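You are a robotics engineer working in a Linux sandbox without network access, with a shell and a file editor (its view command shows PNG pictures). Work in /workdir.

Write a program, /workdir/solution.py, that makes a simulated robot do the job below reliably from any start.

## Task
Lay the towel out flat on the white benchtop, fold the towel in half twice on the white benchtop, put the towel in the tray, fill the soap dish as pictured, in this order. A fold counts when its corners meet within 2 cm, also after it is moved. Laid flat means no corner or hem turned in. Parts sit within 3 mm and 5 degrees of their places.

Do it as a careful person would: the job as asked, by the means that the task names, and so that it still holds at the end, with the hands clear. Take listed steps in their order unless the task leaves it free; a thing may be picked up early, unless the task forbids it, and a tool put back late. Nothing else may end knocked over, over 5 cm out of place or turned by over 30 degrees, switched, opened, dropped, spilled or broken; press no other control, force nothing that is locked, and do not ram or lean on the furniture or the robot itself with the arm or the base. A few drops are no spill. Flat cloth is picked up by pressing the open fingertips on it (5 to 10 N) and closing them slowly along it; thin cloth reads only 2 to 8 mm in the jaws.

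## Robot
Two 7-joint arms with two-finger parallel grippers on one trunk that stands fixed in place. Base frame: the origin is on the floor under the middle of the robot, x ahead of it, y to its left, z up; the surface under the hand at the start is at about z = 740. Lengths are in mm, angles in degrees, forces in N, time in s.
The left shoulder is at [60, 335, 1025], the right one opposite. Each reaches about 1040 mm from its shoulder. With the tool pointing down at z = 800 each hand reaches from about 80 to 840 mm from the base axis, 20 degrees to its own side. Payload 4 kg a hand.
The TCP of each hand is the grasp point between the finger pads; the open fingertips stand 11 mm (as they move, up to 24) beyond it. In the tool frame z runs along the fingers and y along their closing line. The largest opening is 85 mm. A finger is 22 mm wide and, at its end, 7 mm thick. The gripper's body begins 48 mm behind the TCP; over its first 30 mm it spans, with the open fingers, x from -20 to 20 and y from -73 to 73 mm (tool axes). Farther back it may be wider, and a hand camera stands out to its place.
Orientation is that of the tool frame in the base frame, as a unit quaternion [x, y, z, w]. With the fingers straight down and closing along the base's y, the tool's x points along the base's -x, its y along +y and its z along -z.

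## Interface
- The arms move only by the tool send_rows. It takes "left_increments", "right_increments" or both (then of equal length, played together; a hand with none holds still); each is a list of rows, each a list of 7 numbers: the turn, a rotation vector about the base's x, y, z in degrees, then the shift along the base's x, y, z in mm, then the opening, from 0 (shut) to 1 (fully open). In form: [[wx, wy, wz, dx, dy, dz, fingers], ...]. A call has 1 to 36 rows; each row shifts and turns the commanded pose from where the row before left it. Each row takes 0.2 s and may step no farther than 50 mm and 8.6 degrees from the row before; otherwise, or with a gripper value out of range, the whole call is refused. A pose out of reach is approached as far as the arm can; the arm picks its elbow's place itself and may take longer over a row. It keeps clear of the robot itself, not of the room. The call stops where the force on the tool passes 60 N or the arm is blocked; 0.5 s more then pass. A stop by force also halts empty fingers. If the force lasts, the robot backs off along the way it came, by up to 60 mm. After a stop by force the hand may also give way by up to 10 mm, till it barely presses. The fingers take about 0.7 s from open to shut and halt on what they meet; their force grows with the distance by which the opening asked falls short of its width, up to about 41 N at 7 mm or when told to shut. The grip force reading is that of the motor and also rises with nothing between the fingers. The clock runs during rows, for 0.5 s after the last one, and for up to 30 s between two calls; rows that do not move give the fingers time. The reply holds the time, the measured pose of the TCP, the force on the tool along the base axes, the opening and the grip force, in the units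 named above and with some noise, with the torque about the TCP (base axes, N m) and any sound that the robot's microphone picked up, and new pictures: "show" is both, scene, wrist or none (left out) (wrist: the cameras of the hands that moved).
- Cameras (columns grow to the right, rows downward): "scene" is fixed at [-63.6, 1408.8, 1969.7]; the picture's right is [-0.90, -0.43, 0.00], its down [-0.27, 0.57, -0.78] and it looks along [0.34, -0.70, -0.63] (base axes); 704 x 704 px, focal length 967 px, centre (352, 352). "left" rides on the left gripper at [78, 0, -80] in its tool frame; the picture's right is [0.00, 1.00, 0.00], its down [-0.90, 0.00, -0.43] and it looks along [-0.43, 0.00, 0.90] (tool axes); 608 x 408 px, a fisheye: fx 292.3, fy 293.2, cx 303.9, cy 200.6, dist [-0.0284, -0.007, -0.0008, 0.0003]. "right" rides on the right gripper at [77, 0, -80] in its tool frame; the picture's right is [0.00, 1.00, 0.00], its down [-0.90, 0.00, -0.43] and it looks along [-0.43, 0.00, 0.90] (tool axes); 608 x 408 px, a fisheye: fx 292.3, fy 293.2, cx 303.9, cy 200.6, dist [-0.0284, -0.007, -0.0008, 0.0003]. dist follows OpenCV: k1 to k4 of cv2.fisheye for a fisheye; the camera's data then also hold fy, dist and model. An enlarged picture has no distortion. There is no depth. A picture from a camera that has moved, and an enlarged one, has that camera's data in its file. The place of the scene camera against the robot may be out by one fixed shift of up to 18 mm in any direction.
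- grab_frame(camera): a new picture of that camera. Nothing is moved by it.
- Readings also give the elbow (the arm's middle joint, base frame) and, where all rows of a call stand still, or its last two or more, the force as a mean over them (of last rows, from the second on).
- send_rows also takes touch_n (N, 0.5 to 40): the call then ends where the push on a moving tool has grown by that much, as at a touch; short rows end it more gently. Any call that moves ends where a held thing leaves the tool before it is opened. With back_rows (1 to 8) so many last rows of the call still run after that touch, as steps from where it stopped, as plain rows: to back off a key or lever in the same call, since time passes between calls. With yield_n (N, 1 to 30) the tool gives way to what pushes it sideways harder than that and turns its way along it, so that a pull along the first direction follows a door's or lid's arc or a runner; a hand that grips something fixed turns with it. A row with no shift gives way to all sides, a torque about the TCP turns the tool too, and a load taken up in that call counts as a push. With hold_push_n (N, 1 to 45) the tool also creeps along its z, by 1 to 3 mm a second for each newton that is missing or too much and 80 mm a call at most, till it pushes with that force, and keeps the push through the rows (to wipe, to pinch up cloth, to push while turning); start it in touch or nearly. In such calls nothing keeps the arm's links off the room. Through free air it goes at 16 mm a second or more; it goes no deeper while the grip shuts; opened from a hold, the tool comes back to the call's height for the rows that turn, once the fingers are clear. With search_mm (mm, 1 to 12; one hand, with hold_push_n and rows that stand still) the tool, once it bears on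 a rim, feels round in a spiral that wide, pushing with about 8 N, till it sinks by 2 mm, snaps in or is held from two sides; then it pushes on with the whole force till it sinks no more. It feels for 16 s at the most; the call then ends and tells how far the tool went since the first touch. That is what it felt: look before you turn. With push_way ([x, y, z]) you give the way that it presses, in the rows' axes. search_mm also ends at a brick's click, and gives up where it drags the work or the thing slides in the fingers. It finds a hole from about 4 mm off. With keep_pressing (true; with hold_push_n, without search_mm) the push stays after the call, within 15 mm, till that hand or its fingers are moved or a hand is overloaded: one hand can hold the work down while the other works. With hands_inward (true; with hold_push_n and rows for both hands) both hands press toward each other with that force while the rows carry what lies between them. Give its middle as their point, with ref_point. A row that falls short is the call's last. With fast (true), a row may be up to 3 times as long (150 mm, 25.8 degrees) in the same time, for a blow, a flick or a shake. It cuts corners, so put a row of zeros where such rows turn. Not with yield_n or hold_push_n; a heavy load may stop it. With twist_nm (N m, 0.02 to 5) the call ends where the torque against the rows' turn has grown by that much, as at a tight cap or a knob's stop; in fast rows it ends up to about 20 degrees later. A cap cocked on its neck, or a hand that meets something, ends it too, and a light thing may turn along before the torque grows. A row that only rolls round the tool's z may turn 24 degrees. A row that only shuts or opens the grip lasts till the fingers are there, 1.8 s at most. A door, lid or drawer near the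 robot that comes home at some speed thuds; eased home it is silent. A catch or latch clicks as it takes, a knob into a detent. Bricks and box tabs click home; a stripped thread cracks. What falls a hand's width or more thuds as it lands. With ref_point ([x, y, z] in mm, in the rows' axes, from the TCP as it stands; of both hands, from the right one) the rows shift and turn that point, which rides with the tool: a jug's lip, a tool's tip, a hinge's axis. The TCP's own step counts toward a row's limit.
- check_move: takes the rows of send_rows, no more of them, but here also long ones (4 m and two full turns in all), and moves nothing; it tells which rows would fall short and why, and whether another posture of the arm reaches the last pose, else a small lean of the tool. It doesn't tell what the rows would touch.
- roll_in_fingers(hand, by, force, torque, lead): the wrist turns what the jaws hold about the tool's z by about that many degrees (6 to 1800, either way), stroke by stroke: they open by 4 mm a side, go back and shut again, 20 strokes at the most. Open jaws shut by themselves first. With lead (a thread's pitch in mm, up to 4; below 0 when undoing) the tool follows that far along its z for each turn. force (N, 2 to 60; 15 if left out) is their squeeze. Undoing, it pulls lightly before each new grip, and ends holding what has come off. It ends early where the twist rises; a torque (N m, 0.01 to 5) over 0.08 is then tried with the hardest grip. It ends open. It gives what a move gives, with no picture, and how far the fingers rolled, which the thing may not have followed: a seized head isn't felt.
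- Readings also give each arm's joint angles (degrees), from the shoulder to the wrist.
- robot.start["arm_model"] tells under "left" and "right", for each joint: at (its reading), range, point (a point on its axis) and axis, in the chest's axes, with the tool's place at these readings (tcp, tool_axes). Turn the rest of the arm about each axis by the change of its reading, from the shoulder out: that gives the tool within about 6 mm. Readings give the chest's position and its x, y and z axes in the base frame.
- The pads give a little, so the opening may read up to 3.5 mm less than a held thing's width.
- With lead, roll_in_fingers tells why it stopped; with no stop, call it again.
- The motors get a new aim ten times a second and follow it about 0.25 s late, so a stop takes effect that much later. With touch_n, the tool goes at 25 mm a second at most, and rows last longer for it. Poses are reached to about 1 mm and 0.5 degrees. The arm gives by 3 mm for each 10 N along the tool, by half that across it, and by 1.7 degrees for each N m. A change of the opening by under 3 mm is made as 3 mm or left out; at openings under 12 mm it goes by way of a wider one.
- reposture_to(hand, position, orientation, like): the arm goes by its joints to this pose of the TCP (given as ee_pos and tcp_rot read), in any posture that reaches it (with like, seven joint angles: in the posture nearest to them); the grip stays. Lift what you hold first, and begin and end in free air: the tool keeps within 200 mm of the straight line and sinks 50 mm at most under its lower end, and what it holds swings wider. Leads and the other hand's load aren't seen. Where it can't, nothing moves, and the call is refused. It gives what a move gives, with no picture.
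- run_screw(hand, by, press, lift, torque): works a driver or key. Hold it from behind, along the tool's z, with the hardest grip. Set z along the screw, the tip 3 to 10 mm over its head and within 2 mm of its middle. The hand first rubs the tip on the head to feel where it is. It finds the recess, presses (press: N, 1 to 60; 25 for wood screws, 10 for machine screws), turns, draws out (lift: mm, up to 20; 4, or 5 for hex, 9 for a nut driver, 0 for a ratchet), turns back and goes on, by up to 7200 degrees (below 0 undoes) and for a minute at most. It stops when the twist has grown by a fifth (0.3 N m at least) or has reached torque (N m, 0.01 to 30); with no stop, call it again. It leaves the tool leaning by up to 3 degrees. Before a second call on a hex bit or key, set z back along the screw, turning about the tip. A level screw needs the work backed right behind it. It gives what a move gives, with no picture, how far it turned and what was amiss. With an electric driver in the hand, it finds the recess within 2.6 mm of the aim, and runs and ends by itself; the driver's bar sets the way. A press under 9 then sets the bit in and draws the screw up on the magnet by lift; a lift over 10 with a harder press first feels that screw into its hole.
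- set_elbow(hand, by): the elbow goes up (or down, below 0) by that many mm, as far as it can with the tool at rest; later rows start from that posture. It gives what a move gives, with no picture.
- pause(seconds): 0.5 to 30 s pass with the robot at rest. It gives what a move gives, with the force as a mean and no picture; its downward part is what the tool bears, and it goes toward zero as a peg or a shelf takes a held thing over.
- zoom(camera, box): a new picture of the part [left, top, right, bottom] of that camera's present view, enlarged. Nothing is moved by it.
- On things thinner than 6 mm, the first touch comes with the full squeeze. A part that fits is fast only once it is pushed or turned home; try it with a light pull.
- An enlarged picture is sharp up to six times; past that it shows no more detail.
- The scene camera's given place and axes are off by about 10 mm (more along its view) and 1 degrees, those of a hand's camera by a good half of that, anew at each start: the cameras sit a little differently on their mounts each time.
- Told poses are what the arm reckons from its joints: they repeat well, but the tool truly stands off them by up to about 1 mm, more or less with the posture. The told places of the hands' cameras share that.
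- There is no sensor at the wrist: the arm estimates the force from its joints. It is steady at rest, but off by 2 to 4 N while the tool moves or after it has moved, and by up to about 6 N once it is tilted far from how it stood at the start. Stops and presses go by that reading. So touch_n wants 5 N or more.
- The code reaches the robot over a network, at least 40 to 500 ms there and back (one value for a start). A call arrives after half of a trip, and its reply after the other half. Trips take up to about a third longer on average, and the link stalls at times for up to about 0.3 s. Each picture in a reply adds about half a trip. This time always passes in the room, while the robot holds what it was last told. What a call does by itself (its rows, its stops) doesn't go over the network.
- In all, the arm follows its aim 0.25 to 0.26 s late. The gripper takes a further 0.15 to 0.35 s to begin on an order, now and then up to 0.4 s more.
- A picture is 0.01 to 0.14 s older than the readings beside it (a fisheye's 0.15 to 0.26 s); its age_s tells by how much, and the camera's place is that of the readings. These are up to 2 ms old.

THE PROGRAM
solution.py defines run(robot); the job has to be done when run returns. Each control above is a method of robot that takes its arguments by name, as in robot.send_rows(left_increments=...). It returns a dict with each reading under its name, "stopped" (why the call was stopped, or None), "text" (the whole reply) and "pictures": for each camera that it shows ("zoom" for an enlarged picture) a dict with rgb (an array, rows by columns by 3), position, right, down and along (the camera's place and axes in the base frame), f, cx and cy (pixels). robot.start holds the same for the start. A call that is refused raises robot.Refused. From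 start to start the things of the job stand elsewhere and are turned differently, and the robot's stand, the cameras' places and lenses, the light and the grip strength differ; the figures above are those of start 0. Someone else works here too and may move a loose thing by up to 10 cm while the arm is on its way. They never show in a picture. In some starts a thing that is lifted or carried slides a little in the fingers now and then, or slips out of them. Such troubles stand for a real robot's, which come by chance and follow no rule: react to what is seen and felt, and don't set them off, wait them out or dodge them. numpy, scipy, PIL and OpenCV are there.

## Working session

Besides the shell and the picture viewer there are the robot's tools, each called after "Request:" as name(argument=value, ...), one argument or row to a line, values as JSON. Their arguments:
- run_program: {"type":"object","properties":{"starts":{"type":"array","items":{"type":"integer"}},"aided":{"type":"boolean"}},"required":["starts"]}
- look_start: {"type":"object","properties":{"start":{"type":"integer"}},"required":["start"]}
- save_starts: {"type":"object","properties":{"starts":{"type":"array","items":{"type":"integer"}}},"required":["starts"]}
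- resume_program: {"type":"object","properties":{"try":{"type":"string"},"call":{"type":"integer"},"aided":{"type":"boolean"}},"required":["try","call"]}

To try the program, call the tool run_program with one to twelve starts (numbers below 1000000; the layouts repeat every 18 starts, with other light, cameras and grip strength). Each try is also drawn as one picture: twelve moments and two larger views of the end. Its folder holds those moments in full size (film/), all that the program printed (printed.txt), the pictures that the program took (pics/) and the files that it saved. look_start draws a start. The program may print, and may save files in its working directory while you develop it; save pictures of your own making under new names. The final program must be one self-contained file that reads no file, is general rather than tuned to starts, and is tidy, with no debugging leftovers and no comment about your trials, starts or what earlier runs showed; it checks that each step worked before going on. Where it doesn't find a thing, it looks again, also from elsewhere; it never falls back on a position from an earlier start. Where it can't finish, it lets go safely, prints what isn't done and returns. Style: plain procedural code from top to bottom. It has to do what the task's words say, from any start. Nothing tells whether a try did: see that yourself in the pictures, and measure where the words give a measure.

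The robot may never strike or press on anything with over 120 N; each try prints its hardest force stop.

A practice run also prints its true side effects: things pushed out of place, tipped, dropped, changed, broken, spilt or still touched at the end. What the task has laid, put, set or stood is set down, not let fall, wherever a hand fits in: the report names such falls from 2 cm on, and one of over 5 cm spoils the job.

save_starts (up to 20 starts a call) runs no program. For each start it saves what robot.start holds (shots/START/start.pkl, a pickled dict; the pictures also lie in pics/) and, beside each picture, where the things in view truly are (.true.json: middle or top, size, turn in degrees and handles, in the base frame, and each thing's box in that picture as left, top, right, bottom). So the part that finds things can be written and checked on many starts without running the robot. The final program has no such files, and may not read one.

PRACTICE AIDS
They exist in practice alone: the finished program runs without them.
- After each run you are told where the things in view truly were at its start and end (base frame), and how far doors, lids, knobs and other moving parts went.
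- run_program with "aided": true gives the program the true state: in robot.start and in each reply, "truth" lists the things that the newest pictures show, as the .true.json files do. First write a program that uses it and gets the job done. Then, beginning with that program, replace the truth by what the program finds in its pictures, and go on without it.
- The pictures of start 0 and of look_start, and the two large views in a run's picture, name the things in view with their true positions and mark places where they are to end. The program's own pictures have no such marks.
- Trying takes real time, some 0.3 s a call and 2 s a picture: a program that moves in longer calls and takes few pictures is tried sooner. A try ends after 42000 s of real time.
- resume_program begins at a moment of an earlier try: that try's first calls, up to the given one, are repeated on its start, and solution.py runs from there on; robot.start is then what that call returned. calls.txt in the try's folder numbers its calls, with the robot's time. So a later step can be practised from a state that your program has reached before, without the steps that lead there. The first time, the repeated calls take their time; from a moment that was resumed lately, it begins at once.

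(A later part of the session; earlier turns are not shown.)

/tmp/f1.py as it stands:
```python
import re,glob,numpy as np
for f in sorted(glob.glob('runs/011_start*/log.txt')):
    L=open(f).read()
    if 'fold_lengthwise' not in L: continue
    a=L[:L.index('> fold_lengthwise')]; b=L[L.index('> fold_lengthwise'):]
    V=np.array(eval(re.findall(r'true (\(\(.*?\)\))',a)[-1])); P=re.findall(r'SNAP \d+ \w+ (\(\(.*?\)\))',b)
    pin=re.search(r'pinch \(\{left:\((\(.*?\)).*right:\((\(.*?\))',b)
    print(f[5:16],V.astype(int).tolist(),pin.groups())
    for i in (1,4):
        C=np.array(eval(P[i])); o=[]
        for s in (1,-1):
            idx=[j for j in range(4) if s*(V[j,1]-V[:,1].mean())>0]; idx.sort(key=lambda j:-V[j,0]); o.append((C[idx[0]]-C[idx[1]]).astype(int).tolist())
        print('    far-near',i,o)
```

```bash
cd /workdir && tail -c +29001 src/d_towel.py; cat src/e_run.py; cat dev/x1.py dev/dbg.py dev/build.sh dev/ed.py
```

```text
# ---------------------------------------------------------------- the job

def get_ready():
    take_posture('left', parked('left'))
    take_posture('right', (vec(450, -200, 400), 180, vec(-13, 0), 85, False))
    survey()
    find_parts()
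    calibrate()
    survey()
    S['left end'] = float(tray_outline()[:, 1].min())
    find_parts()
    S['dish home'] = S['parts']['dish']


def stand_clear():
    """Set down whatever is still held and take the hands away."""
    try:
        if S['held']:
            empty_hand()
        if any(holds_cloth(hand) for hand in HANDS):
            put_towel_down()
        travel({hand: parked(hand) for hand in HANDS})
    except (Mishap, S['robot'].Refused) as trouble:
        print('The hands could not be taken clear:', trouble)


def run(robot):
    S.clear()
    S.update({'robot': robot, 'reply': robot.start, 'asked': {hand: 85.0 for hand in HANDS},
              'mount': {hand: np.zeros(6) for hand in HANDS}, 'white': {hand: np.zeros(2) for hand in HANDS},
              'edge': 1000.0, 'parts': {}, 'fitted': [], 'held': None, 'towel at': 'bench',
              'drawn': -1, 'let go': vec(0, 0)})
    to_do = ['towel', *FILLING]
    try:
        get_ready()
        make_room()
        put_towel_away()
        to_do.remove('towel')
        put_dish_back()
        for name in FILLING:
            fit_part(name)
            to_do.remove(name)
    except (GiveUp, Mishap, robot.Refused) as trouble:
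        print(f"Stopped: {trouble}. Not in place: {', '.join(to_do)}.")
    stand_clear()
for n in ['fold_lengthwise', 'fold_across', 'put_in_tray', 'slide_towel', 'fetch_towel']: spy(n, 2)
for n in ['corners_meet', 'sits_in_dish', 'lies_folded_in_tray', 'layer_left_behind']: spy(n)
for n in ['scoop_stack', 'turn_over']: spy(n, False, True)
_dh, _lb, _un, _away = drop_hem, layer_left_behind, untangle, put_towel_away
_to, _cs = turn_over, corner_spread
def turn_over(*a):
    _to(*a); snap('landed', 70)
def corner_spread(*a):
    r = _cs(*a); log('SPREAD', r); return r
def layer_left_behind(*a):
    cv2.imwrite('lift%d.jpg' % SNAP[0], photo(None, 'left')['rgb'][..., ::-1]); snap('up', 70); return _lb(*a)
def untangle(*a):
    if S['reply']['clock'] > 1400: raise GiveUp('time')
    _un(*a)
def put_towel_away():
    try: _away()
    except GiveUp as e: log('GAVE UP', repr(e)); print('towel:', e)
real_run, real_room = run, make_room
def make_room():
    log('ready', S['edge'], S['right end'], S['left end'], S['parts'], S['tray'], S['white'], S['mount']); real_room(); log('room', S['parts'])
def run(robot):
    ID[0] = 's%d' % layout(robot)
    try: real_run(Spy(robot))
    except Exception: log(traceback.format_exc()); raise
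    log('END', {n: t.get('centre', t.get('middle', t.get('top'))) for n, t in TRUTH.items() if n in NM.values()})


# ======== dev harness
import pickle, traceback, functools
LOG = open('log.txt', 'w'); JL = open('joints.txt', 'w')
NM = {'soap': 'round soap', 'grid': 'drain grid', 'loofah': 'loofah pad', 'dish': 'soap dish', 'lid': 'dish lid'}
def fmt(v):
    if isinstance(v, dict): return '{' + ' '.join('%s:%s' % (k, fmt(x)) for k, x in v.items() if k not in ('rgb', 'outline', 'corners', 'legs', 'flaws', 'edges', 'low', 'light')) + '}' if 'rgb' not in v else 'pic'
    if isinstance(v, np.ndarray) and v.size > 12: return 'arr'
    if isinstance(v, (list, tuple, np.ndarray)): return '(' + ','.join(fmt(x) for x in v) + ')'
    if isinstance(v, (float, np.floating)): return '%.2f' % v if abs(v) < 3 else '%.1f' % v if abs(v) < 100 else '%.0f' % v
    if isinstance(v, Rotation): return 'R'
    return str(v)
def log(*a):
    LOG.write('%6.1f #%d ' % (S.get('reply', {}).get('clock', 0), CALLS[0]) + ' '.join(x if isinstance(x, str) else fmt(x) for x in a) + '\n'); LOG.flush()
ID = ['']; TRUTH = {}; CALLS = [0]; VIEWS = [0]
class Spy:
    def __init__(self, robot): self.r = robot; self.start = robot.start; self.Refused = robot.Refused; self.see(robot.start)
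    def see(self, r):
        for t in r.get('truth', []) or []: TRUTH[t['name']] = t
    def __getattr__(self, n):
        f = getattr(self.r, n)
        def g(**k):
            r = f(**k); self.see(r)
            if n != 'grab_frame': CALLS[0] += 1
            if 'left_joint angles' in r: JL.write('%d %s %s %s\n' % (CALLS[0], n, fmt(r['left_joint angles']), fmt(r['right_joint angles']))); JL.flush()
            if r.get('stopped') and 'touch_n' not in k: log('STOP', r['stopped'])
            return r
        return g
def hands():
    r = S['reply']
    return ' '.join('%s%s w%.1f F%s' % (h[0].upper(), fmt(tip_of(h)), width_of(h), fmt([int(x) for x in r[h + '_ft_force']])) for h in HANDS)
def spy(name, show_args=True, show_hands=False):
    f = globals()[name]
    def g(*a, **k):
        if show_args == 2: log('>', name, a)
        try: r = f(*a, **k)
        except Exception as e:
            if not getattr(e, 'seen', 0): log('!!', name, repr(e), hands(), S['reply']['left_joint angles'], S['reply']['right_joint angles']); e.seen = 1
            raise
        if show_args != 2: log(name, a if show_args else '', '->', r, hands() if show_hands else '')
        return r
    globals()[name] = g
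def towel_hook():
    f = globals()['see_towel']
    def g(*a, **k):
        t = f(*a, **k); view, low = S['view']; T = TRUTH.get('towel', {})
        G = np.nan_to_num(view); im = np.exp(np.stack([G[..., 2] - G[..., 1], G[..., 2], G[..., 2] + G[..., 0]], -1)) - 10
        im = im.clip(0, 255).astype(np.uint8)[::-1, ::-1].copy(); H, W = im.shape[:2]
        px = lambda p: (int(W - 1 - (p[1] - low[1])), int(H - 1 - (p[0] - low[0])))
        for i, c in enumerate(T.get('own_corners', [])): cv2.circle(im, px(c), 4, (255, 0, 0), 1); cv2.putText(im, 'c%d' % i + (' z%d' % (c[2] - 740) if c[2] > 745 else ''), (px(c)[0] + 6, px(c)[1] + 22), 0, .55, (255, 0, 0), 2)
        for c in t['corners']: cv2.putText(im, '%.2f' % c['sure'], (px(c['point'])[0] + 6, px(c['point'])[1] - 6), 0, .6, (0, 110, 0), 2)
        cv2.putText(im, '%s v%d t%d %s gap%.0f' % (ID[0], VIEWS[0], S['reply']['clock'], fmt(t['size']), t['gap']), (150, 25), 0, .8, (0, 0, 255), 2)
        cv2.imwrite('v%02d.jpg' % VIEWS[0], im[30:, 130:-100] if 0 else im[:, 130:-100])
        pickle.dump(dict(view=view.astype(np.float16), low=low, truth=T, left=tip_of('left'), holds=holds_cloth('left'), edge=S['edge'], tray=S['tray']), open('v%02d.pkl' % VIEWS[0], 'wb'))
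        log('VIEW', VIEWS[0], 'size', t['size'], 'gap', cv2.contourArea(t['outline']) / np.prod(t['size']), 'true', T.get('own_corners'), T.get('lies_open'), 'hem', hem_depth(t), [(c['point'], c['sure']) for c in t['corners'] if c['sure'] > .1]); VIEWS[0] += 1
        return t
    globals()['see_towel'] = g
towel_hook()
for n in ['pinch', 'lay_by_two', 'is_flat']: spy(n, True, True)
for n in ['measure', 'fit_mount']: spy(n, n == 'measure')
for n in ['move_part', 'insert_part', 'spread', 'untangle', 'draw_out', 'put_towel_down', 'release', 'unwind']: spy(n, 2)
for n in ['pick_part', 'find_in_hand', 'put_part_down']: spy(n, True, True)
spy('carry', False, True)
def layout(robot):
    p = np.array(robot.start['left_ee_pos'][:2])
    T = {t['name']: t for t in robot.start.get('truth', [])}
    if 'towel' not in T: return -1
    return {573:0, 638:1, 572:2, 570:3, 469:4, 444:5, 628:6, 538:7, 627:8, 532:9, 585:10, 555:11, 452:12, 513:13, 500:14, 554:15, 355:16, 511:17}.get(int(T['towel']['centre'][0]), -1)
SNAP = [0]
def snap(tag, half=85):
    sc = S.get('scene') or S.setdefault('scene', S['robot'].grab_frame(camera='scene')['pictures']['scene']); hs = [h for h in HANDS if S['asked'][h] < 60] or ['left']
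    p = np.mean([tip_of(h) for h in hs], 0); p[2] = BENCH + p[2] / 2 + 20
    r = np.array([sc['right'], sc['down'], sc['along']]) @ (p - sc['position']); c = np.clip(352 + sc['f'] * r[:2] / r[2], half, 704 - half)
    im = S['robot'].zoom(camera='scene', box=[int(c[0] - half), int(c[1] - half), int(c[0] + half), int(c[1] + half)])['pictures']['zoom']['rgb']
    im = cv2.resize(im[..., ::-1], (500, 500), interpolation=cv2.INTER_AREA); cv2.putText(im, '%s %d %s' % (ID[0], SNAP[0], tag), (5, 25), 0, .9, (0, 0, 255), 2)
    cv2.imwrite('s%02d.jpg' % SNAP[0], im); T = TRUTH.get('towel', {}); log('SNAP', SNAP[0], tag, T.get('own_corners'), T.get('lies_open'), hands(), S['reply']['left_joint angles'], S['reply']['right_joint angles']); SNAP[0] += 1
def snap_after(name):
    f = globals()[name]
    def g(*a, **k):
        r = f(*a, **k)
        if S.get('snap'): snap(name)
        return r
    globals()[name] = g

cat src/a_vision.py src/b_motion.py src/c_parts.py src/d_towel.py src/e_run.py ${1:+dev/dbg.py dev/$1.py} > solution.py
python -m pyflakes solution.py 2>/dev/null || python -c "import ast;ast.parse(open('solution.py').read())"
def sub(path, old, new):
    s=open(path).read(); assert s.count(old)==1, (path, old, s.count(old)); open(path,'w').write(s.replace(old,new))
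def cut(path, start, end, new):
    s=open(path).read(); i=s.index(start); j=s.index(end,i) if end else len(s); open(path,'w').write(s[:i]+new+s[j:])
A,B,C,D,E=('/workdir/src/'+n for n in ('a_vision.py','b_motion.py','c_parts.py','d_towel.py','e_run.py'))
```

```bash
cd /workdir && cat dev/y2.py; cat dev/stage.py; cat dev/story.py; cat dev/spr.py; cat dev/f1.py; cat dev/crop.py; ls runs | tail -5; ls runs/046* | head -30
```

```text
VARIANTS = {'A': (28, 0, 30), 'B': (33, 0, 36), 'D': (28, 7, 30), 'E': (22, 0, 24)}
def trial(towel, name):
    depth, scoop, short = VARIANTS[name]
    corners = sorted((corner['point'] for corner in four_corners(towel)), key=lambda point: point[0])
    near, far = (sorted(pair, key=lambda point: point[1]) for pair in (corners[:2], corners[2:]))
    hem, far_hem = unit(near[1] - near[0]), unit(far[1] - far[0])
    way = -across(far_hem)
    half, far_half = length(near[1] - near[0]) / 2 - 18, max(length(far[1] - far[0]), LONG - 8) / 2 - 20
    starts = {hand: np.mean(near, 0) + hem * SIDE[hand] * half for hand in HANDS}
    goals = {hand: np.mean(far, 0) + far_hem * (SIDE[hand] * far_half - SHEAR) - way * (short + 62) for hand in HANDS}
    yaws = {hand: yaw_to_close(hand, starts[hand], way) for hand in HANDS}
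    width = depth - 4 + scoop
    log('> fold_lengthwise', name)
    pinch({hand: (starts[hand] + way * (depth - width / 2), yaws[hand], width, way * (width / 2 - 4)) for hand in HANDS}, 20)
    starts = {hand: tip_of(hand)[:2] for hand in HANDS}
    top = 0.45 * length(goals['left'] - starts['left']) + 10
    def station(hand, share, height):
        place = starts[hand] + (goals[hand] - starts[hand]) * share
        return (*hand_pose(hand, vec(*place, height), yaws[hand], vec(0, 0), level=True), None)
    for arc, step in ((((0.04, 40), (0.25, 0.8 * top), (0.5, top)), 25), (((0.75, 0.7 * top), (0.95, 38), (1, 18)), 20)):
        move({hand: [station(hand, *point) for point in arc] for hand in HANDS}, step)
        check_holds(HANDS)
    if 1: snap(name, 60)
    grip(HANDS, 34, rows=5, rest=1)
    move({hand: [(pose(hand)[0] - pose(hand)[1].apply([0, 0, 60]), None, None)] for hand in HANDS}, 12)
    move({hand: [(pose(hand)[0] + vec(-40, 40 * SIDE[hand], 50), None, None)] for hand in HANDS})
    return far
def run(robot):
    ID[0] = 's%d' % layout(robot); n = layout(robot); robot = Spy(robot)
    S.update({'robot': robot, 'reply': robot.start, 'asked': {hand: 85.0 for hand in HANDS},
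              'mount': {hand: np.zeros(6) for hand in HANDS}, 'white': {hand: np.zeros(2) for hand in HANDS},
              'edge': 1000.0, 'parts': {}, 'fitted': [], 'held': None, 'towel at': 'bench', 'drawn': -1, 'let go': vec(0, 0)})
    get_ready(); make_room(); misses = 0; far = None
    while S['reply']['clock'] < 1050:
        try:
            if misses: put_towel_down()
            towel = see_towel()
            if far is not None:
                hem = {hand: min(towel['corners'], key=lambda c: length(c['point'] - p)) for hand, p in zip(('right', 'left'), far)}; far = None
                spread(hem, {hand: corner['point'] for hand, corner in hem.items()})
            elif is_flat(towel) and lies_square(towel):
                n += 1; far = trial(towel, 'ABDAE'[n % 5])
            else:
                hem = best_hem(towel)
                if hem: spread(hem, {hand: corner['point'] for hand, corner in hem.items()})
                else: untangle(towel, misses)
            misses = 0
        except Mishap as e:
            misses += 1; log('MISHAP', repr(e))
    see_towel()
import sys,re,glob,numpy as np
np.set_printoptions(suppress=True,precision=0,linewidth=220)
def corners(l): return np.array(eval(re.search(r'(\(\(.*?\)\))',l.split('true')[-1]).group(1)),float)
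def f(v): return '(%3.0f,%3.0f)'%tuple(v)
def spread(C): return max(np.linalg.norm(a[:2]-b[:2]) for a in C for b in C)
for run in sys.argv[1:]:
  for d in sorted(glob.glob('runs/%s*'%run)):
    L=open(d+'/log.txt').read().split('\n'); ids=None
    for i,l in enumerate(L):
        nxt=lambda: next((x for x in L[i:] if 'VIEW' in x and 'true ((' in x),None)
        prv=lambda: corners([x for x in L[:i] if 'VIEW' in x][-1])
        if '> fold_lengthwise' in l:
            C=prv(); o=np.argsort(C[:,0]); (T1,T0),(B1,B0)=sorted(o[:2],key=lambda k:-C[k,1]),sorted(o[2:],key=lambda k:-C[k,1]); ids=(B0,T0,T1,B1)
            if not nxt(): continue
            A=corners(nxt()); w=(A[B1]-A[B0])[:2]; w/=np.linalg.norm(w); M=np.array([[w[1],-w[0]],-w])
            print(d[5:],'hems near %.0f far %.0f'%(np.linalg.norm(C[T1]-C[T0]),np.linalg.norm(C[B1]-C[B0])),'F1 (x,-y) T1-B1',f(M@(A[T1]-A[B1])[:2]),'T0-B0',f(M@(A[T0]-A[B0])[:2]))
        if ids and '> fold_across' in l and nxt():
            A=prv(); w=(A[B1]-A[B0])[:2]; w/=np.linalg.norm(w); M=np.array([[w[1],-w[0]],-w]); pre='T1-B1'+f(M@(A[T1]-A[B1])[:2])+' T0-B0'+f(M@(A[T0]-A[B0])[:2])
            A=corners(nxt()); print('     F2 from',pre,'-> B0,T1,B1 - T0',*[f(M@(A[k]-A[T0])[:2]) for k in (B0,T1,B1)],'spread %.0f'%spread(A))
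        if ids and '> put_in_tray' in l:
            j=next((k for k in range(i,len(L)) if 'lies_folded' in L[k] or 'layer_left_behind () -> True' in L[k]),None)
            if j is None or 'layer' in L[j]: continue
            way=np.array(eval(re.search(r'way:(\(.*?\))',l).group(1))); way*=-np.sign(way[1]); M=np.array([[-way[1],way[0]],way]); A=prv()
            print('         before tray',*[f(M@(A[k]-A[T0])[:2]) for k in (B0,T1,B1)],'spread %.0f'%spread(A),end=' ')
            import pickle; j=max(k for k in range(j) if 'VIEW' in L[k])+1; v=int(re.search(r'VIEW (\d+)',L[j-1]).group(1)); b=np.radians(pickle.load(open(d+'/v%02d.pkl'%v,'rb'))['tray'][1]); way=np.array([np.cos(b),np.sin(b)]); M=np.array([[-way[1],way[0]],way]); A=corners(L[j-1])
            print(' in tray',*[f(M@(A[k]-A[T0])[:2]) for k in (B0,T1,B1)],'spread %.0f'%spread(A),L[j].split()[-1])
import sys,re,glob,numpy as np
for run in sys.argv[1:]:
  for d in sorted(glob.glob('runs/%s*'%run)):
    out=[]; last=''
    for l in open(d+'/log.txt'):
        m=re.search(r'VIEW (\d+) size \((\S+),(\S+)\) gap (\S+) true (\(\(.*?\)\)) (\S+)',l)
        if m:
            C=np.array(eval(m.group(5))); o='v%s'%m.group(1)
            if last in('fold_lengthwise','fold_across','put_in_tray','slide_towel'):
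                o+='[%sx%s f%s '%m.group(2,3,4); D=np.linalg.norm(C[:,None,:2]-C[None,:,:2],axis=2)
                if last=='fold_lengthwise' or (last=='slide_towel' and D.max()>300):
                    P=[sorted(p,key=lambda c:-c[2]) for p in (sorted(C,key=lambda c:-c[1])[:2],sorted(C,key=lambda c:-c[1])[2:])]
                    o+=' '.join('%d,%d,z%d'%(*(p[0]-p[1])[:2],p[0][2]-740) for p in P)+']'
                else:
                    Z=C[np.argsort(-C[:,2])]; o+='MAX%d '%D.max()+' '.join('%d,%d,z%d'%(*(c-Z[3])[:2],c[2]-740) for c in Z[:3])+']'
            else: o+='(%s)'%m.group(6)
            out.append(o); last=''; continue
        m=re.search(r'#\d+ > (\w+)',l)
        if m:
            n=m.group(1)
            if n in('fold_lengthwise','fold_across','put_in_tray','slide_towel'): last=n
            s={'untangle':'U','spread':'S','fold_lengthwise':'\n   F1','fold_across':'F2','put_in_tray':'TRAY','slide_towel':'slide','insert_part':'i','move_part':'m'}.get(n)
            if s: out.append(s)
        m=re.search(r'!! (\w+) \w+\(.(.*?).\)',l)
        if m: out.append('!!'+m.group(2).replace('the ','').replace('hand did not get there: ','')[:42]+';')
        if 'sits_in_dish' in l and 'False' in l: out.append('NOTSEEN')
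    print(d[5:],' '.join(out))
import sys,re,glob,numpy as np
def corners(l): return np.array(eval(re.search(r'(\(\(.*?\)\))',l.split('true')[-1]).group(1)),float)
for run in sys.argv[1:]:
  for d in sorted(glob.glob('runs/%s*'%run)):
    L=open(d+'/log.txt').read().split('\n'); out=[]
    for i,l in enumerate(L):
        if 'SPREAD' not in l: continue
        v=[x for x in L[:i] if 'VIEW' in x][-1]; C=corners(v); n=re.search(r'VIEW (\d+)',v).group(1)
        if np.ptp(C[:,1])>200:
            o=np.argsort(C[:,1]); C=C[o[2:] if '(1.00,1.00)' in L[i+1] else o[:2]]; k='L' if '(1.00,1.00)' in L[i+1] else 'R'
        else: k='T' if C[:,2].min()>747 and 'lies_folded' in L[i+2] else 'S'
        t=max(np.linalg.norm(a[:2]-b[:2]) for a in C for b in C); e=float(l.split()[-1])
        out.append('%s%s %.0f/%.0f%s'%(k,n,e,t,'!' if abs(e-t)>4 else ''))
    print(d[14:],'  '.join(out))
import sys,re,glob,numpy as np
np.set_printoptions(suppress=True,precision=0,linewidth=220)
def corners(l): return np.array(eval(re.search(r'(\(\(.*?\)\))',l.split('true')[-1] if 'VIEW' in l else l).group(1)),float)
def hand(l,h): return np.array(eval(re.search(r' %s(\([-\d.,]+\)) w'%h,l).group(1)))
for run in sys.argv[1:]:
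  for d in sorted(glob.glob('runs/%s*'%run)):
    L=open(d+'/log.txt').read().split('\n')
    for i,l in enumerate(L):
        if '> fold_lengthwise' not in l: continue
        v=[x for x in L[:i] if 'VIEW' in x][-1]; C=corners(v); seen=np.array([c[0] for c in eval(v[v.rindex(' ((('):])]) if ' (((' in v else None
        rest=L[i:]; p=next(x for x in rest if 'pinch' in x); after=corners(next(x for x in rest if 'VIEW' in x))
        sn=next((x for x in rest[:5] if 'SNAP' in x),None)
        o=np.argsort(C[:,0]); near=sorted(o[:2],key=lambda k:-C[k,1]); far=sorted(o[2:],key=lambda k:-C[k,1])
        out=d[5:]+' hems %.0f %.0f |'%(np.linalg.norm(C[near[0]]-C[near[1]]),np.linalg.norm(C[far[0]]-C[far[1]]))
        for h,n,f in zip('LR',near,far):
            e=lambda k: min(seen-C[k,:2],key=np.linalg.norm)
            out+=' %s side%.0f z%d err%s%s grip%s w%s'%(h,np.linalg.norm(C[n,:2]-C[f,:2]),C[n,2]-740,e(n),e(f),hand(p,h)[:2]-C[n,:2],re.search(r' %s\([-\d.,]+\) w(\S+)'%h,p).group(1))
            if sn: S=corners(sn); out+=' land%s unroll%s'%(S[n,:2]-hand(sn,h)[:2],after[n,:2]-hand(sn,h)[:2])
            out+=' farmoved%s off%s |'%(after[f,:2]-C[f,:2],after[n,:2]-after[f,:2])
        print(re.sub(r'\s+',' ',out.replace('.]',']').replace('. ',' ').replace('[ ','[')))
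import sys,pickle,cv2,numpy as np
# usage: crop.py RUN half scale cols k:v k:v ...
run,half,sc,cols=sys.argv[1],int(sys.argv[2]),float(sys.argv[3]),int(sys.argv[4]); out=[]
for a in sys.argv[5:]:
    k,v=a.split(':'); d=pickle.load(open(f'runs/{run}_start{k}/v{int(v):02d}.pkl','rb')); G=np.nan_to_num(d['view'].astype(np.float32)); low=d['low']
    im=(np.exp(np.stack([G[...,2]-G[...,1],G[...,2],G[...,2]+G[...,0]],-1))-10).clip(0,255).astype(np.uint8)
    T=d['truth']; c=np.array(T.get('centre',T.get('middle'))[:2]); P=cv2.copyMakeBorder(im,300,300,300,300,0); i,j=(c-low+300).astype(int)
    o=cv2.resize(P[i-half:i+half,j-half:j+half][::-1,::-1],None,fx=sc,fy=sc,interpolation=cv2.INTER_CUBIC)
    o=cv2.convertScaleAbs(o,alpha=190/max(1,np.percentile(o,90)))
    for q in T['own_corners']:
        p=(int((half-(q[1]-c[1]))*sc),int((half-(q[0]-c[0]))*sc)); cv2.circle(o,p,2,(255,0,0),-1); cv2.putText(o,'%d'%(q[2]-740),(p[0]+3,p[1]-3),0,.35,(255,0,0),1)
    cv2.putText(o,a,(3,16),0,.6,(0,0,255),2); out.append(o)
while len(out)%cols: out.append(np.zeros_like(out[0]))
cv2.imwrite('view/m.png',np.vstack([np.hstack(out[i:i+cols]) for i in range(0,len(out),cols)]))
048_start19
048_start22
048_start26
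048_start29
048_start33
runs/046_start18:
calls.txt
film
film.png
joints.txt
lift4.jpg
log.txt
pics
printed.txt
s00.jpg
s01.jpg
s02.jpg
s03.jpg
s04.jpg
solution.py
v00.jpg
v00.pkl
v01.jpg
v01.pkl
v02.jpg
v02.pkl
v03.jpg
v03.pkl
v04.jpg
v04.pkl
v05.jpg
v05.pkl
v06.jpg
v06.pkl
v07.jpg
```

```bash
cd /workdir && python dev/story.py 046; python dev/stage.py 046; python dev/spr.py 046
```

```text
046_start18 m !!dish is not in fingers; m m m v0(0.28) U v1(0.38) v2(0.49) S v3(0.95) S v4(1.00) 
   F1 v5[150x415 f0.95 -59,-22,z21 -5,-10,z13] U v6(0.41) v7(0.43) S v8(0.57) U v9(0.39) v10(0.41) v11(0.47) S v12(0.82) S v13(0.97) 
   F1 v14[153x415 f0.94 10,-18,z12 -2,-13,z14] slide v15[155x416 f0.92 10,-18,z12 -3,-12,z14] v16(0.51) v17(0.51) U v18(0.36) v19(0.37) v20(0.45) !!left stopped in row 5 (right han; v21(0.24) U v22(0.39) v23(0.43) S v24(0.46) U v25(0.57) v26(0.55) S v27(0.96) S v28(0.96) S v29(0.98) 
   F1 v30[157x405 f0.92 5,-11,z10 0,-3,z10] slide v31[152x404 f0.95 3,-10,z10 -2,-4,z11] v32(0.51) v33(0.51) F2 v34[155x211 f0.94 MAX14 -2,2,z31 -3,-12,z19 -2,-4,z11] v35(0.27) slide v36[156x208 f0.94 MAX14 -2,4,z32 -3,-10,z19 -2,-3,z11] v37(0.26) TRAY v38[155x212 f0.79 MAX14 -2,4,z32 -3,-10,z19 -2,-3,z11] v39(0.26) m i i i !!soap did not go into dish; NOTSEEN i i
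046_start19 m m m v0(0.29) U v1(0.34) v2(0.27) v3(0.35) v4(0.56) S v5(0.88) U v6(0.46) v7(0.28) v8(0.28) U v9(0.35) v10(0.54) S v11(0.99) 
   F1 v12[154x410 f0.93 3,-15,z12 0,-7,z10] slide v13[151x409 f0.95 4,-15,z12 -1,-7,z10] v14(0.52) v15(0.52) F2 v16[156x204 f0.96 MAX12 -12,-4,z32 -2,-9,z15 -1,-7,z8] v17(0.26) slide v18[156x205 f0.95 MAX10 -10,-3,z32 -2,-9,z15 0,-7,z8] v19(0.26) TRAY v20[156x204 f0.96 MAX10 -10,-3,z32 -2,-9,z15 0,-7,z8] v21(0.26) m i i !!loofah is not in fingers; NOTSEEN i !!loofah is not in fingers; NOTSEEN i !!loofah is not in fingers; NOTSEEN i i i
046_start20 m m m m !!lid is not in fingers; m v0(0.28) U v1(0.24) v2(0.46) v3(0.53) S v4(0.91) S v5(0.98) 
   F1 v6[153x409 f0.95 8,-10,z13 5,-4,z12] slide v7[154x410 f0.94 9,-10,z12 4,-4,z12] v8(0.51) v9(0.51) F2 v10[156x209 f0.94 MAX14 -8,-5,z29 -2,-14,z14 5,-5,z8] v11(0.26) slide v12[157x210 f0.94 MAX14 -8,-5,z29 -2,-14,z14 5,-5,z8] v13(0.27) TRAY v14[157x208 f0.95 MAX14 -8,-5,z29 -2,-14,z14 5,-5,z8] v15(0.26) i !!grid is not in fingers; NOTSEEN i i i i
046_start21 m m m m v0(0.27) U v1(0.23) v2(0.48) v3(0.56) S v4(0.95) S v5(0.98) 
   F1 v6[154x402 f0.96 3,-6,z10 4,1,z8] slide v7[155x402 f0.95 2,-5,z11 4,1,z8] v8(0.51) v9(0.51) F2 v10[158x213 f0.91 MAX20 -10,-6,z30 -8,-17,z15 4,0,z8] v11(0.26) U v12(0.18) !!left hand does not hold towel; v13(0.19) U v14(0.16) v15(0.27) v16(0.42) v17(0.59) S v18(0.69) S v19(0.75) U v20(0.34) v21(0.67) S v22(0.97) 
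   F1 v23[159x405 f0.91 2,-12,z16 -2,-9,z9] slide v24[153x404 f0.94 2,-12,z16 -2,-8,z9] v25(0.51) v26(0.51) F2 v27[156x209 f0.95 MAX19 -7,-13,z31 -5,-19,z18 -2,-9,z10] v28(0.25) slide v29[159x207 f0.94 MAX18 -7,-13,z29 -5,-18,z17 -2,-9,z10] v30(0.26) TRAY v31[162x209 f0.93 MAX18 -7,-13,z29 -5,-18,z17 -2,-9,z10] v32(0.25) m i i i i
046_start22 m m m v0(0.27) U v1(0.43) v2(0.59) S v3(0.96) 
   F1 v4[157x417 f0.87 -68,-8,z17 -41,-11,z33] U v5(0.45) v6(0.60) S v7(0.63) U v8(0.50) v9(0.49) v10(0.64) S v11(0.97) 
   F1 v12[159x407 f0.89 -61,0,z15 1,-4,z14] U v13(0.44) v14(0.36) v15(0.39) v16(0.40) S v17(0.61) U v18(0.42) v19(0.35) v20(0.38) v21(0.63) S v22(0.68) U v23(0.37) v24(0.42) S v25(0.82) U v26(0.43) v27(0.58) S v28(0.98) 
   F1 v29[159x413 f0.90 14,-12,z9 4,-6,z9] slide v30[156x412 f0.92 13,-12,z9 3,-7,z9] v31(0.51) v32(0.51) U v33(0.44) v34(0.55) S v35(0.97) 
   F1 v36[162x407 f0.90 9,-15,z10 1,1,z9] slide v37[159x407 f0.91 8,-16,z10 2,1,z9] v38(0.50) v39(0.50) U v40(0.36) v41(0.36) v42(0.48) S v43(0.98) 
   F1 v44[155x410 f0.91 -60,-5,z15 -24,-1,z40] i i i i
046_start23 m m m !!soap is not in fingers; m v0(0.28) U v1(0.54) v2(0.44) S v3(0.97) 
   F1 v4[159x402 f0.91 -3,-17,z11 -5,0,z11] slide v5[158x401 f0.94 -3,-17,z11 -5,1,z11] v6(0.50) v7(0.50) F2 v8[163x204 f0.93 MAX10 -8,-7,z23 -8,-4,z17 -6,1,z10] v9(0.26) slide v10[162x200 f0.94 MAX9 -7,-7,z22 -8,-5,z16 -5,0,z10] v11(0.26) TRAY v12[163x204 f0.93 MAX9 -7,-7,z22 -8,-5,z16 -5,0,z10] v13(0.26) m i i i i
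046_start24 m m m m v0(0.32) U v1(0.39) v2(0.50) v3(0.50) v4(0.51) U v5(0.55) v6(0.54) S v7(0.99) 
   F1 v8[159x404 f0.91 0,-15,z15 4,2,z12] slide v9[153x403 f0.94 0,-15,z15 3,3,z13] v10(0.50) v11(0.50) F2 v12[160x209 f0.93 MAX10 -6,-1,z25 -2,-2,z14 4,3,z11] v13(0.26) slide v14[159x205 f0.94 MAX8 -4,-1,z25 -1,-3,z14 4,2,z11] v15(0.26) TRAY v16[160x209 f0.94 MAX8 -4,-1,z25 -1,-3,z14 4,2,z11] v17(0.26) m i !!grid is not in fingers; NOTSEEN i i i i
046_start26 m m !!lid is not in fingers; m m m v0(0.32) U v1(0.48) v2(0.43) v3(0.44) S !!right hand does not hold towel; v4(0.31) U v5(0.29) v6(0.42) v7(0.55) S v8(0.97) 
   F1 v9[152x422 f0.90 -59,-11,z19 -42,-11,z31] U v10(0.48) v11(0.50) v12(0.40) S v13(0.97) S v14(0.99) 
   F1 v15[151x422 f0.93 -48,-13,z32 -64,-8,z19] U v16(0.47) v17(0.28) v18(0.42) v19(0.51) S v20(0.97) S v21(0.96) S v22(1.00) 
   F1 v23[153x412 f0.93 -60,-9,z15 -54,-3,z21] U v24(0.45) v25(0.42) !!left hand does not hold towel; v26(0.46) U v27(0.46) v28(0.61) S v29(1.00) 
   F1 v30[157x410 f0.92 7,-13,z11 3,-2,z15] slide v31[152x408 f0.95 6,-14,z12 2,-3,z15] v32(0.51) v33(0.51) F2 v34[159x209 f0.93 MAX13 -11,-8,z29 0,-13,z13 2,-3,z9] v35(0.26) U v36(0.19) !!left hand does not hold towel; v37(0.20) U !!left stopped in row 13 (left han; v38(0.28) U v39(0.45) v40(0.42) v41(0.48) v42(0.59) S v43(0.94) S v44(0.98) 
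   F1 v45[151x414 f0.95 -61,-12,z18 1,-4,z8] i i i i
046_start27 m m m m m v0(0.29) U v1(0.39) v2(0.36) v3(0.45) S v4(0.99) S v5(0.98) 
   F1 v6[153x405 f0.96 6,-10,z10 4,-2,z11] slide v7[156x407 f0.94 6,-11,z10 4,-2,z11] v8(0.51) v9(0.51) F2 v10[158x212 f0.92 MAX12 -5,-3,z31 -1,-12,z14 3,-2,z9] v11(0.26) slide v12[158x212 f0.93 MAX12 -4,-3,z30 0,-12,z14 4,-2,z9] v13(0.26) TRAY v14[158x210 f0.78 MAX12 -4,-3,z30 0,-12,z14 4,-2,z9] v15(0.27) m i i i i
046_start29 m !!dish is not in fingers; m m m m v0(0.28) U v1(0.43) v2(0.45) S v3(0.99) 
   F1 v4[155x406 f0.93 1,-12,z10 2,-1,z11] slide v5[151x405 f0.96 1,-13,z10 1,-1,z11] v6(0.52) v7(0.52) F2 v8[157x208 f0.94 MAX10 -4,1,z29 -8,-7,z15 1,-1,z11] v9(0.26) slide v10[157x206 f0.95 MAX9 -4,2,z28 -7,-6,z15 1,-1,z11] v11(0.26) TRAY v12[159x207 f0.94 MAX9 -4,2,z28 -7,-6,z15 1,-1,z11] v13(0.26) m i i i !!soap did not go into dish; NOTSEEN i i
046_start33 m m !!lid is not in fingers; m m v0(0.29) U v1(0.40) v2(0.50) S v3(0.98) 
   F1 v4[153x419 f0.91 -70,-8,z15 -39,-6,z30] U v5(0.44) v6(0.60) S v7(0.63) U v8(0.39) v9(0.44) v10(0.55) S v11(0.60) U v12(0.41) v13(0.46) S v14(0.85) S v15(0.96) S v16(0.99) 
   F1 v17[160x406 f0.91 2,-10,z12 0,5,z18] slide v18[153x403 f0.94 3,-9,z12 0,5,z17] v19(0.51) v20(0.51) F2 v21[158x212 f0.93 MAX12 -6,4,z31 -3,-8,z17 1,4,z9] v22(0.26) slide v23[159x210 f0.91 MAX13 -5,5,z31 -4,-8,z15 1,4,z9] v24(0.26) TRAY v25[157x210 f0.94 MAX13 -5,5,z31 -4,-8,z15 1,4,z9] v26(0.26) v27(0.26) v28(0.21) U v29(0.20) v30(0.32) !!left hand does not hold towel; v31(0.32) U v32(0.43) !!right hand does not hold towel; v33(0.58) U v34(0.50) v35(0.57) S v36(0.89) S v37(0.99) 
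   F1 v38[151x411 f0.95 -55,-16,z24 6,-6,z11] U v39(0.38) v40(0.41) S v41(0.98) 
   F1 v42[162x407 f0.90 10,-15,z9 0,-4,z13] slide v43[157x405 f0.93 9,-14,z10 0,-4,z13] v44(0.51) v45(0.51) U v46(0.44) v47(0.61) S v48(0.60) i !!grid is not in fingers; NOTSEEN i !!grid is not in fingers; NOTSEEN i i !!loofah is not in fingers; NOTSEEN i !!loofah is not in fingers; NOTSEEN i !!right stopped in row 6 (right han; NOTSEEN i !!loofah is not in fingers; NOTSEEN i !!loofah is not in fingers; NOTSEEN i !!loofah is not in fingers; NOTSEEN
046_start35 m m m v0(0.27) U v1(0.35) v2(0.51) S v3(0.96) S v4(0.98) 
   F1 v5[152x411 f0.95 11,-16,z9 -2,-12,z8] slide v6[152x412 f0.95 11,-16,z9 -3,-12,z8] v7(0.52) v8(0.52) U v9(0.42) v10(0.41) v11(0.46) S v12(0.98) 
   F1 v13[158x405 f0.91 2,-13,z10 2,0,z9] slide v14[154x402 f0.94 2,-14,z10 2,0,z9] v15(0.50) v16(0.50) F2 v17[157x207 f0.95 MAX11 1,7,z29 0,-4,z16 2,-1,z10] v18(0.26) slide v19[155x204 f0.95 MAX11 2,8,z29 0,-3,z16 2,0,z10] v20(0.26) TRAY v21[155x206 f0.95 MAX11 2,8,z29 0,-3,z16 2,0,z10] v22(0.26) v23(0.26) v24(0.20) U v25(0.37) v26(0.41) v27(0.52) S v28(0.98) 
   F1 v29[157x403 f0.92 0,-11,z16 2,-1,z11] slide v30[151x402 f0.96 1,-10,z15 2,-1,z11] v31(0.51) v32(0.51) F2 !!left out of reach; v33[155x212 f0.94 MAX20 -12,-5,z26 2,-1,z12 -8,-19,z11] v34(0.26) U v35(0.23) v36(0.35) v37(0.53) S v38(0.52) U v39(0.43) v40(0.45) S !!left stopped in row 3 (right han; v41(0.40) U v42(0.40) v43(0.55) v44(0.58) U v45(0.49) v46(0.55) S v47(0.92) S v48(0.98) 
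   F1 v49[152x408 f0.96 11,-7,z5 4,-2,z7] slide v50[152x406 f0.96 11,-6,z5 4,-3,z7] v51(0.52) v52(0.52) F2 v53[161x210 f0.90 MAX18 -13,1,z35 -5,-12,z23 5,-3,z8] v54(0.26) slide v55[163x209 f0.89 MAX18 -13,3,z35 -6,-12,z21 4,-3,z8] v56(0.27) TRAY v57[162x209 f0.90 MAX18 -13,3,z35 -6,-12,z21 4,-3,z8] v58(0.26) v59(0.26) v60(0.21) m !!dish is not in fingers; m i i i i
046_start18 hems near 386 far 397 F1 (x,-y) T1-B1 (-59, 21) T0-B0 ( -5, 10)
046_start18 hems near 381 far 399 F1 (x,-y) T1-B1 (  9, 18) T0-B0 ( -2, 13)
046_start18 hems near 397 far 381 F1 (x,-y) T1-B1 (  5, 11) T0-B0 ( -0,  3)
     F2 from T1-B1(  3, 10) T0-B0( -2,  4) -> B0,T1,B1 - T0 (  2, -4) ( -1,  8) (  0, -6) spread 14
         before tray (  2, -3) ( -1,  7) ( -0, -7) spread 14  in tray (  4, -8) (  1,  0) ( -0,-11) spread 11 13.2
046_start19 hems near 398 far 389 F1 (x,-y) T1-B1 (  2, 15) T0-B0 ( -0,  7)
     F2 from T1-B1(  4, 15) T0-B0( -1,  7) -> B0,T1,B1 - T0 (  1, -7) ( -1,  2) (-11, -3) spread 13
         before tray (  0, -7) ( -2,  2) (-10, -4) spread 11  in tray ( -2,-16) (  4,-10) (  1,-14) spread 16 16.5
046_start20 hems near 387 far 397 F1 (x,-y) T1-B1 (  8, 10) T0-B0 (  5,  4)
     F2 from T1-B1(  9, 10) T0-B0(  4,  4) -> B0,T1,B1 - T0 ( -5, -5) ( -7,  9) (-13, -0) spread 14
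         before tray ( -5, -5) ( -7,  9) (-13,  0) spread 14  in tray (-15,-10) ( -3, -0) ( -4, -8) spread 18 10.2
046_start21 hems near 383 far 396 F1 (x,-y) T1-B1 (  3,  6) T0-B0 (  4, -1)
     F2 from T1-B1(  2,  5) T0-B0(  4, -1) -> B0,T1,B1 - T0 ( -4,  0) (-12, 17) (-14,  6) spread 21
046_start21 hems near 396 far 378 F1 (x,-y) T1-B1 (  2, 12) T0-B0 ( -2,  9)
     F2 from T1-B1(  2, 12) T0-B0( -2,  8) -> B0,T1,B1 - T0 (  2, -9) ( -3, 10) ( -5,  4) spread 20
         before tray (  2, -9) ( -3,  9) ( -5,  4) spread 19  in tray (  2,-16) (  3, -6) (  1, -8) spread 16 10.8
046_start22 hems near 397 far 378 F1 (x,-y) T1-B1 (-68,  6) T0-B0 (-41, 10)
046_start22 hems near 396 far 375 F1 (x,-y) T1-B1 (-61,  4) T0-B0 (  1,  4)
046_start22 hems near 391 far 382 F1 (x,-y) T1-B1 ( 13, 13) T0-B0 (  3,  6)
046_start22 hems near 396 far 385 F1 (x,-y) T1-B1 (  9, 15) T0-B0 (  1, -1)
046_start22 hems near 398 far 383 F1 (x,-y) T1-B1 (-60,  3) T0-B0 (-24,  0)
046_start23 hems near 398 far 386 F1 (x,-y) T1-B1 ( -3, 17) T0-B0 ( -5, -0)
     F2 from T1-B1( -3, 17) T0-B0( -5, -1) -> B0,T1,B1 - T0 (  6,  1) ( -2,  5) ( -2,  8) spread 11
         before tray (  5, -0) ( -3,  5) ( -2,  7) spread 10  in tray ( 11, -8) (  3, -7) (  6, -7) spread 14 15.7
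046_start24 hems near 397 far 389 F1 (x,-y) T1-B1 ( -0, 15) T0-B0 (  4, -2)
     F2 from T1-B1(  0, 15) T0-B0(  3, -3) -> B0,T1,B1 - T0 ( -4,  3) ( -6,  5) (-10,  4) spread 11
         before tray ( -4,  2) ( -5,  5) ( -8,  3) spread 9  in tray (  6, -8) (  0, -1) ( -1, -7) spread 10 12.6
046_start26 hems near 397 far 389 F1 (x,-y) T1-B1 (-60,  7) T0-B0 (-43,  8)
046_start26 hems near 391 far 399 F1 (x,-y) T1-B1 (-48, 12) T0-B0 (-64,  7)
046_start26 hems near 396 far 391 F1 (x,-y) T1-B1 (-60,  9) T0-B0 (-54,  3)
046_start26 hems near 396 far 391 F1 (x,-y) T1-B1 (  6, 13) T0-B0 (  3,  2)
     F2 from T1-B1(  6, 14) T0-B0(  2,  3) -> B0,T1,B1 - T0 ( -2, -3) ( -2, 10) (-13,  5) spread 14
046_start26 hems near 384 far 397 F1 (x,-y) T1-B1 (-61, 13) T0-B0 (  1,  4)
046_start27 hems near 385 far 395 F1 (x,-y) T1-B1 (  6, 10) T0-B0 (  4,  2)
     F2 from T1-B1(  6, 11) T0-B0(  4,  2) -> B0,T1,B1 - T0 ( -3, -2) ( -4, 10) ( -8,  1) spread 12
         before tray ( -4, -2) ( -4, 10) ( -8,  1) spread 12  in tray (-10,-17) (  2,  6) (  4, -9) spread 26 17.3
046_start29 hems near 397 far 385 F1 (x,-y) T1-B1 (  1, 12) T0-B0 (  2,  1)
     F2 from T1-B1(  1, 13) T0-B0(  1,  1) -> B0,T1,B1 - T0 ( -1, -1) ( -9,  6) ( -5, -2) spread 11
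         before tray ( -1, -1) ( -8,  5) ( -5, -3) spread 9  in tray (  2,-11) ( -5, -2) ( -2, -9) spread 11 9.8
046_start33 hems near 397 far 387 F1 (x,-y) T1-B1 (-70,  8) T0-B0 (-39,  6)
046_start33 hems near 396 far 382 F1 (x,-y) T1-B1 (  2, 10) T0-B0 (  0, -5)
     F2 from T1-B1(  3,  9) T0-B0(  0, -5) -> B0,T1,B1 - T0 ( -1,  4) ( -4, 12) ( -7, -0) spread 13
         before tray ( -1,  4) ( -5, 12) ( -6, -1) spread 13  in tray ( -5, -7) ( -2,  1) ( -2,-13) spread 15 19.5
046_start33 hems near 388 far 397 F1 (x,-y) T1-B1 (-55, 15) T0-B0 (  6,  6)
046_start33 hems near 397 far 388 F1 (x,-y) T1-B1 (  9, 15) T0-B0 ( -0,  4)
046_start35 hems near 383 far 396 F1 (x,-y) T1-B1 ( 11, 16) T0-B0 ( -2, 12)
046_start35 hems near 399 far 387 F1 (x,-y) T1-B1 (  2, 13) T0-B0 (  2, -0)
     F2 from T1-B1(  2, 14) T0-B0(  2, -0) -> B0,T1,B1 - T0 ( -2, -1) ( -2,  3) ( -1, -8) spread 11
         before tray ( -2,  0) ( -2,  3) ( -0, -8) spread 11  in tray (  0, -6) (  0, -4) (  2,-18) spread 18 19.6
046_start35 hems near 397 far 390 F1 (x,-y) T1-B1 ( -0, 11) T0-B0 (  2,  1)
     F2 from T1-B1(  1, 10) T0-B0(  2,  1) -> B0,T1,B1 - T0 ( -2, -1) (-10, 18) (-14,  4) spread 21
046_start35 hems near 388 far 398 F1 (x,-y) T1-B1 ( 11,  7) T0-B0 (  4,  2)
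     F2 from T1-B1( 11,  6) T0-B0(  4,  3) -> B0,T1,B1 - T0 ( -5, -3) (-10,  9) (-18, -4) spread 18
         before tray ( -4, -3) (-10,  9) (-17, -6) spread 18  in tray ( -4, -5) ( -7,  1) (-13,-17) spread 21 20.5
18 L16 22/21  L32 11/10  R33 6/4  S35 17/14  S37 16/14  T39 13/11
19 L14 17/16  R15 3/7!  S17 13/13  S19 12/11  T21 16/16
20 L8 17/13  R9 4/6  S11 13/14  S13 13/14  T15 10/18!
21 L8 9/5  R9 6/4  S11 23/21  L25 15/12  R26 4/8!  S28 7/20!  S30 6/19!  T32 11/16!
22 L31 21/18  L38 22/18!
23 L6 16/17  R7 6/5  S9 13/11  S11 11/10  T13 16/14
24 L10 16/15  R11 7/4  S13 11/11  S15 10/9  T17 13/10
26 L32 18/15  R33 3/4  S35 15/14
27 L8 15/13  R9 2/4  S11 14/12  S13 13/12  T15 17/26!
29 L6 12/13  R7 4/1  S9 11/11  S11 11/9  T13 10/11
33 L19 13/9  R20 5/5  S22 15/13  S24 16/13  T26 20/15!  L44 19/17
35 L7 21/19  L15 16/14  R16 4/2  S18 10/11  S20 13/11  T22 20/18  L31 11/10  R32 3/2  S34 22/21  L51 16/13  R52 4/5  S54 18/18  S56 18/18  T58 20/21
```

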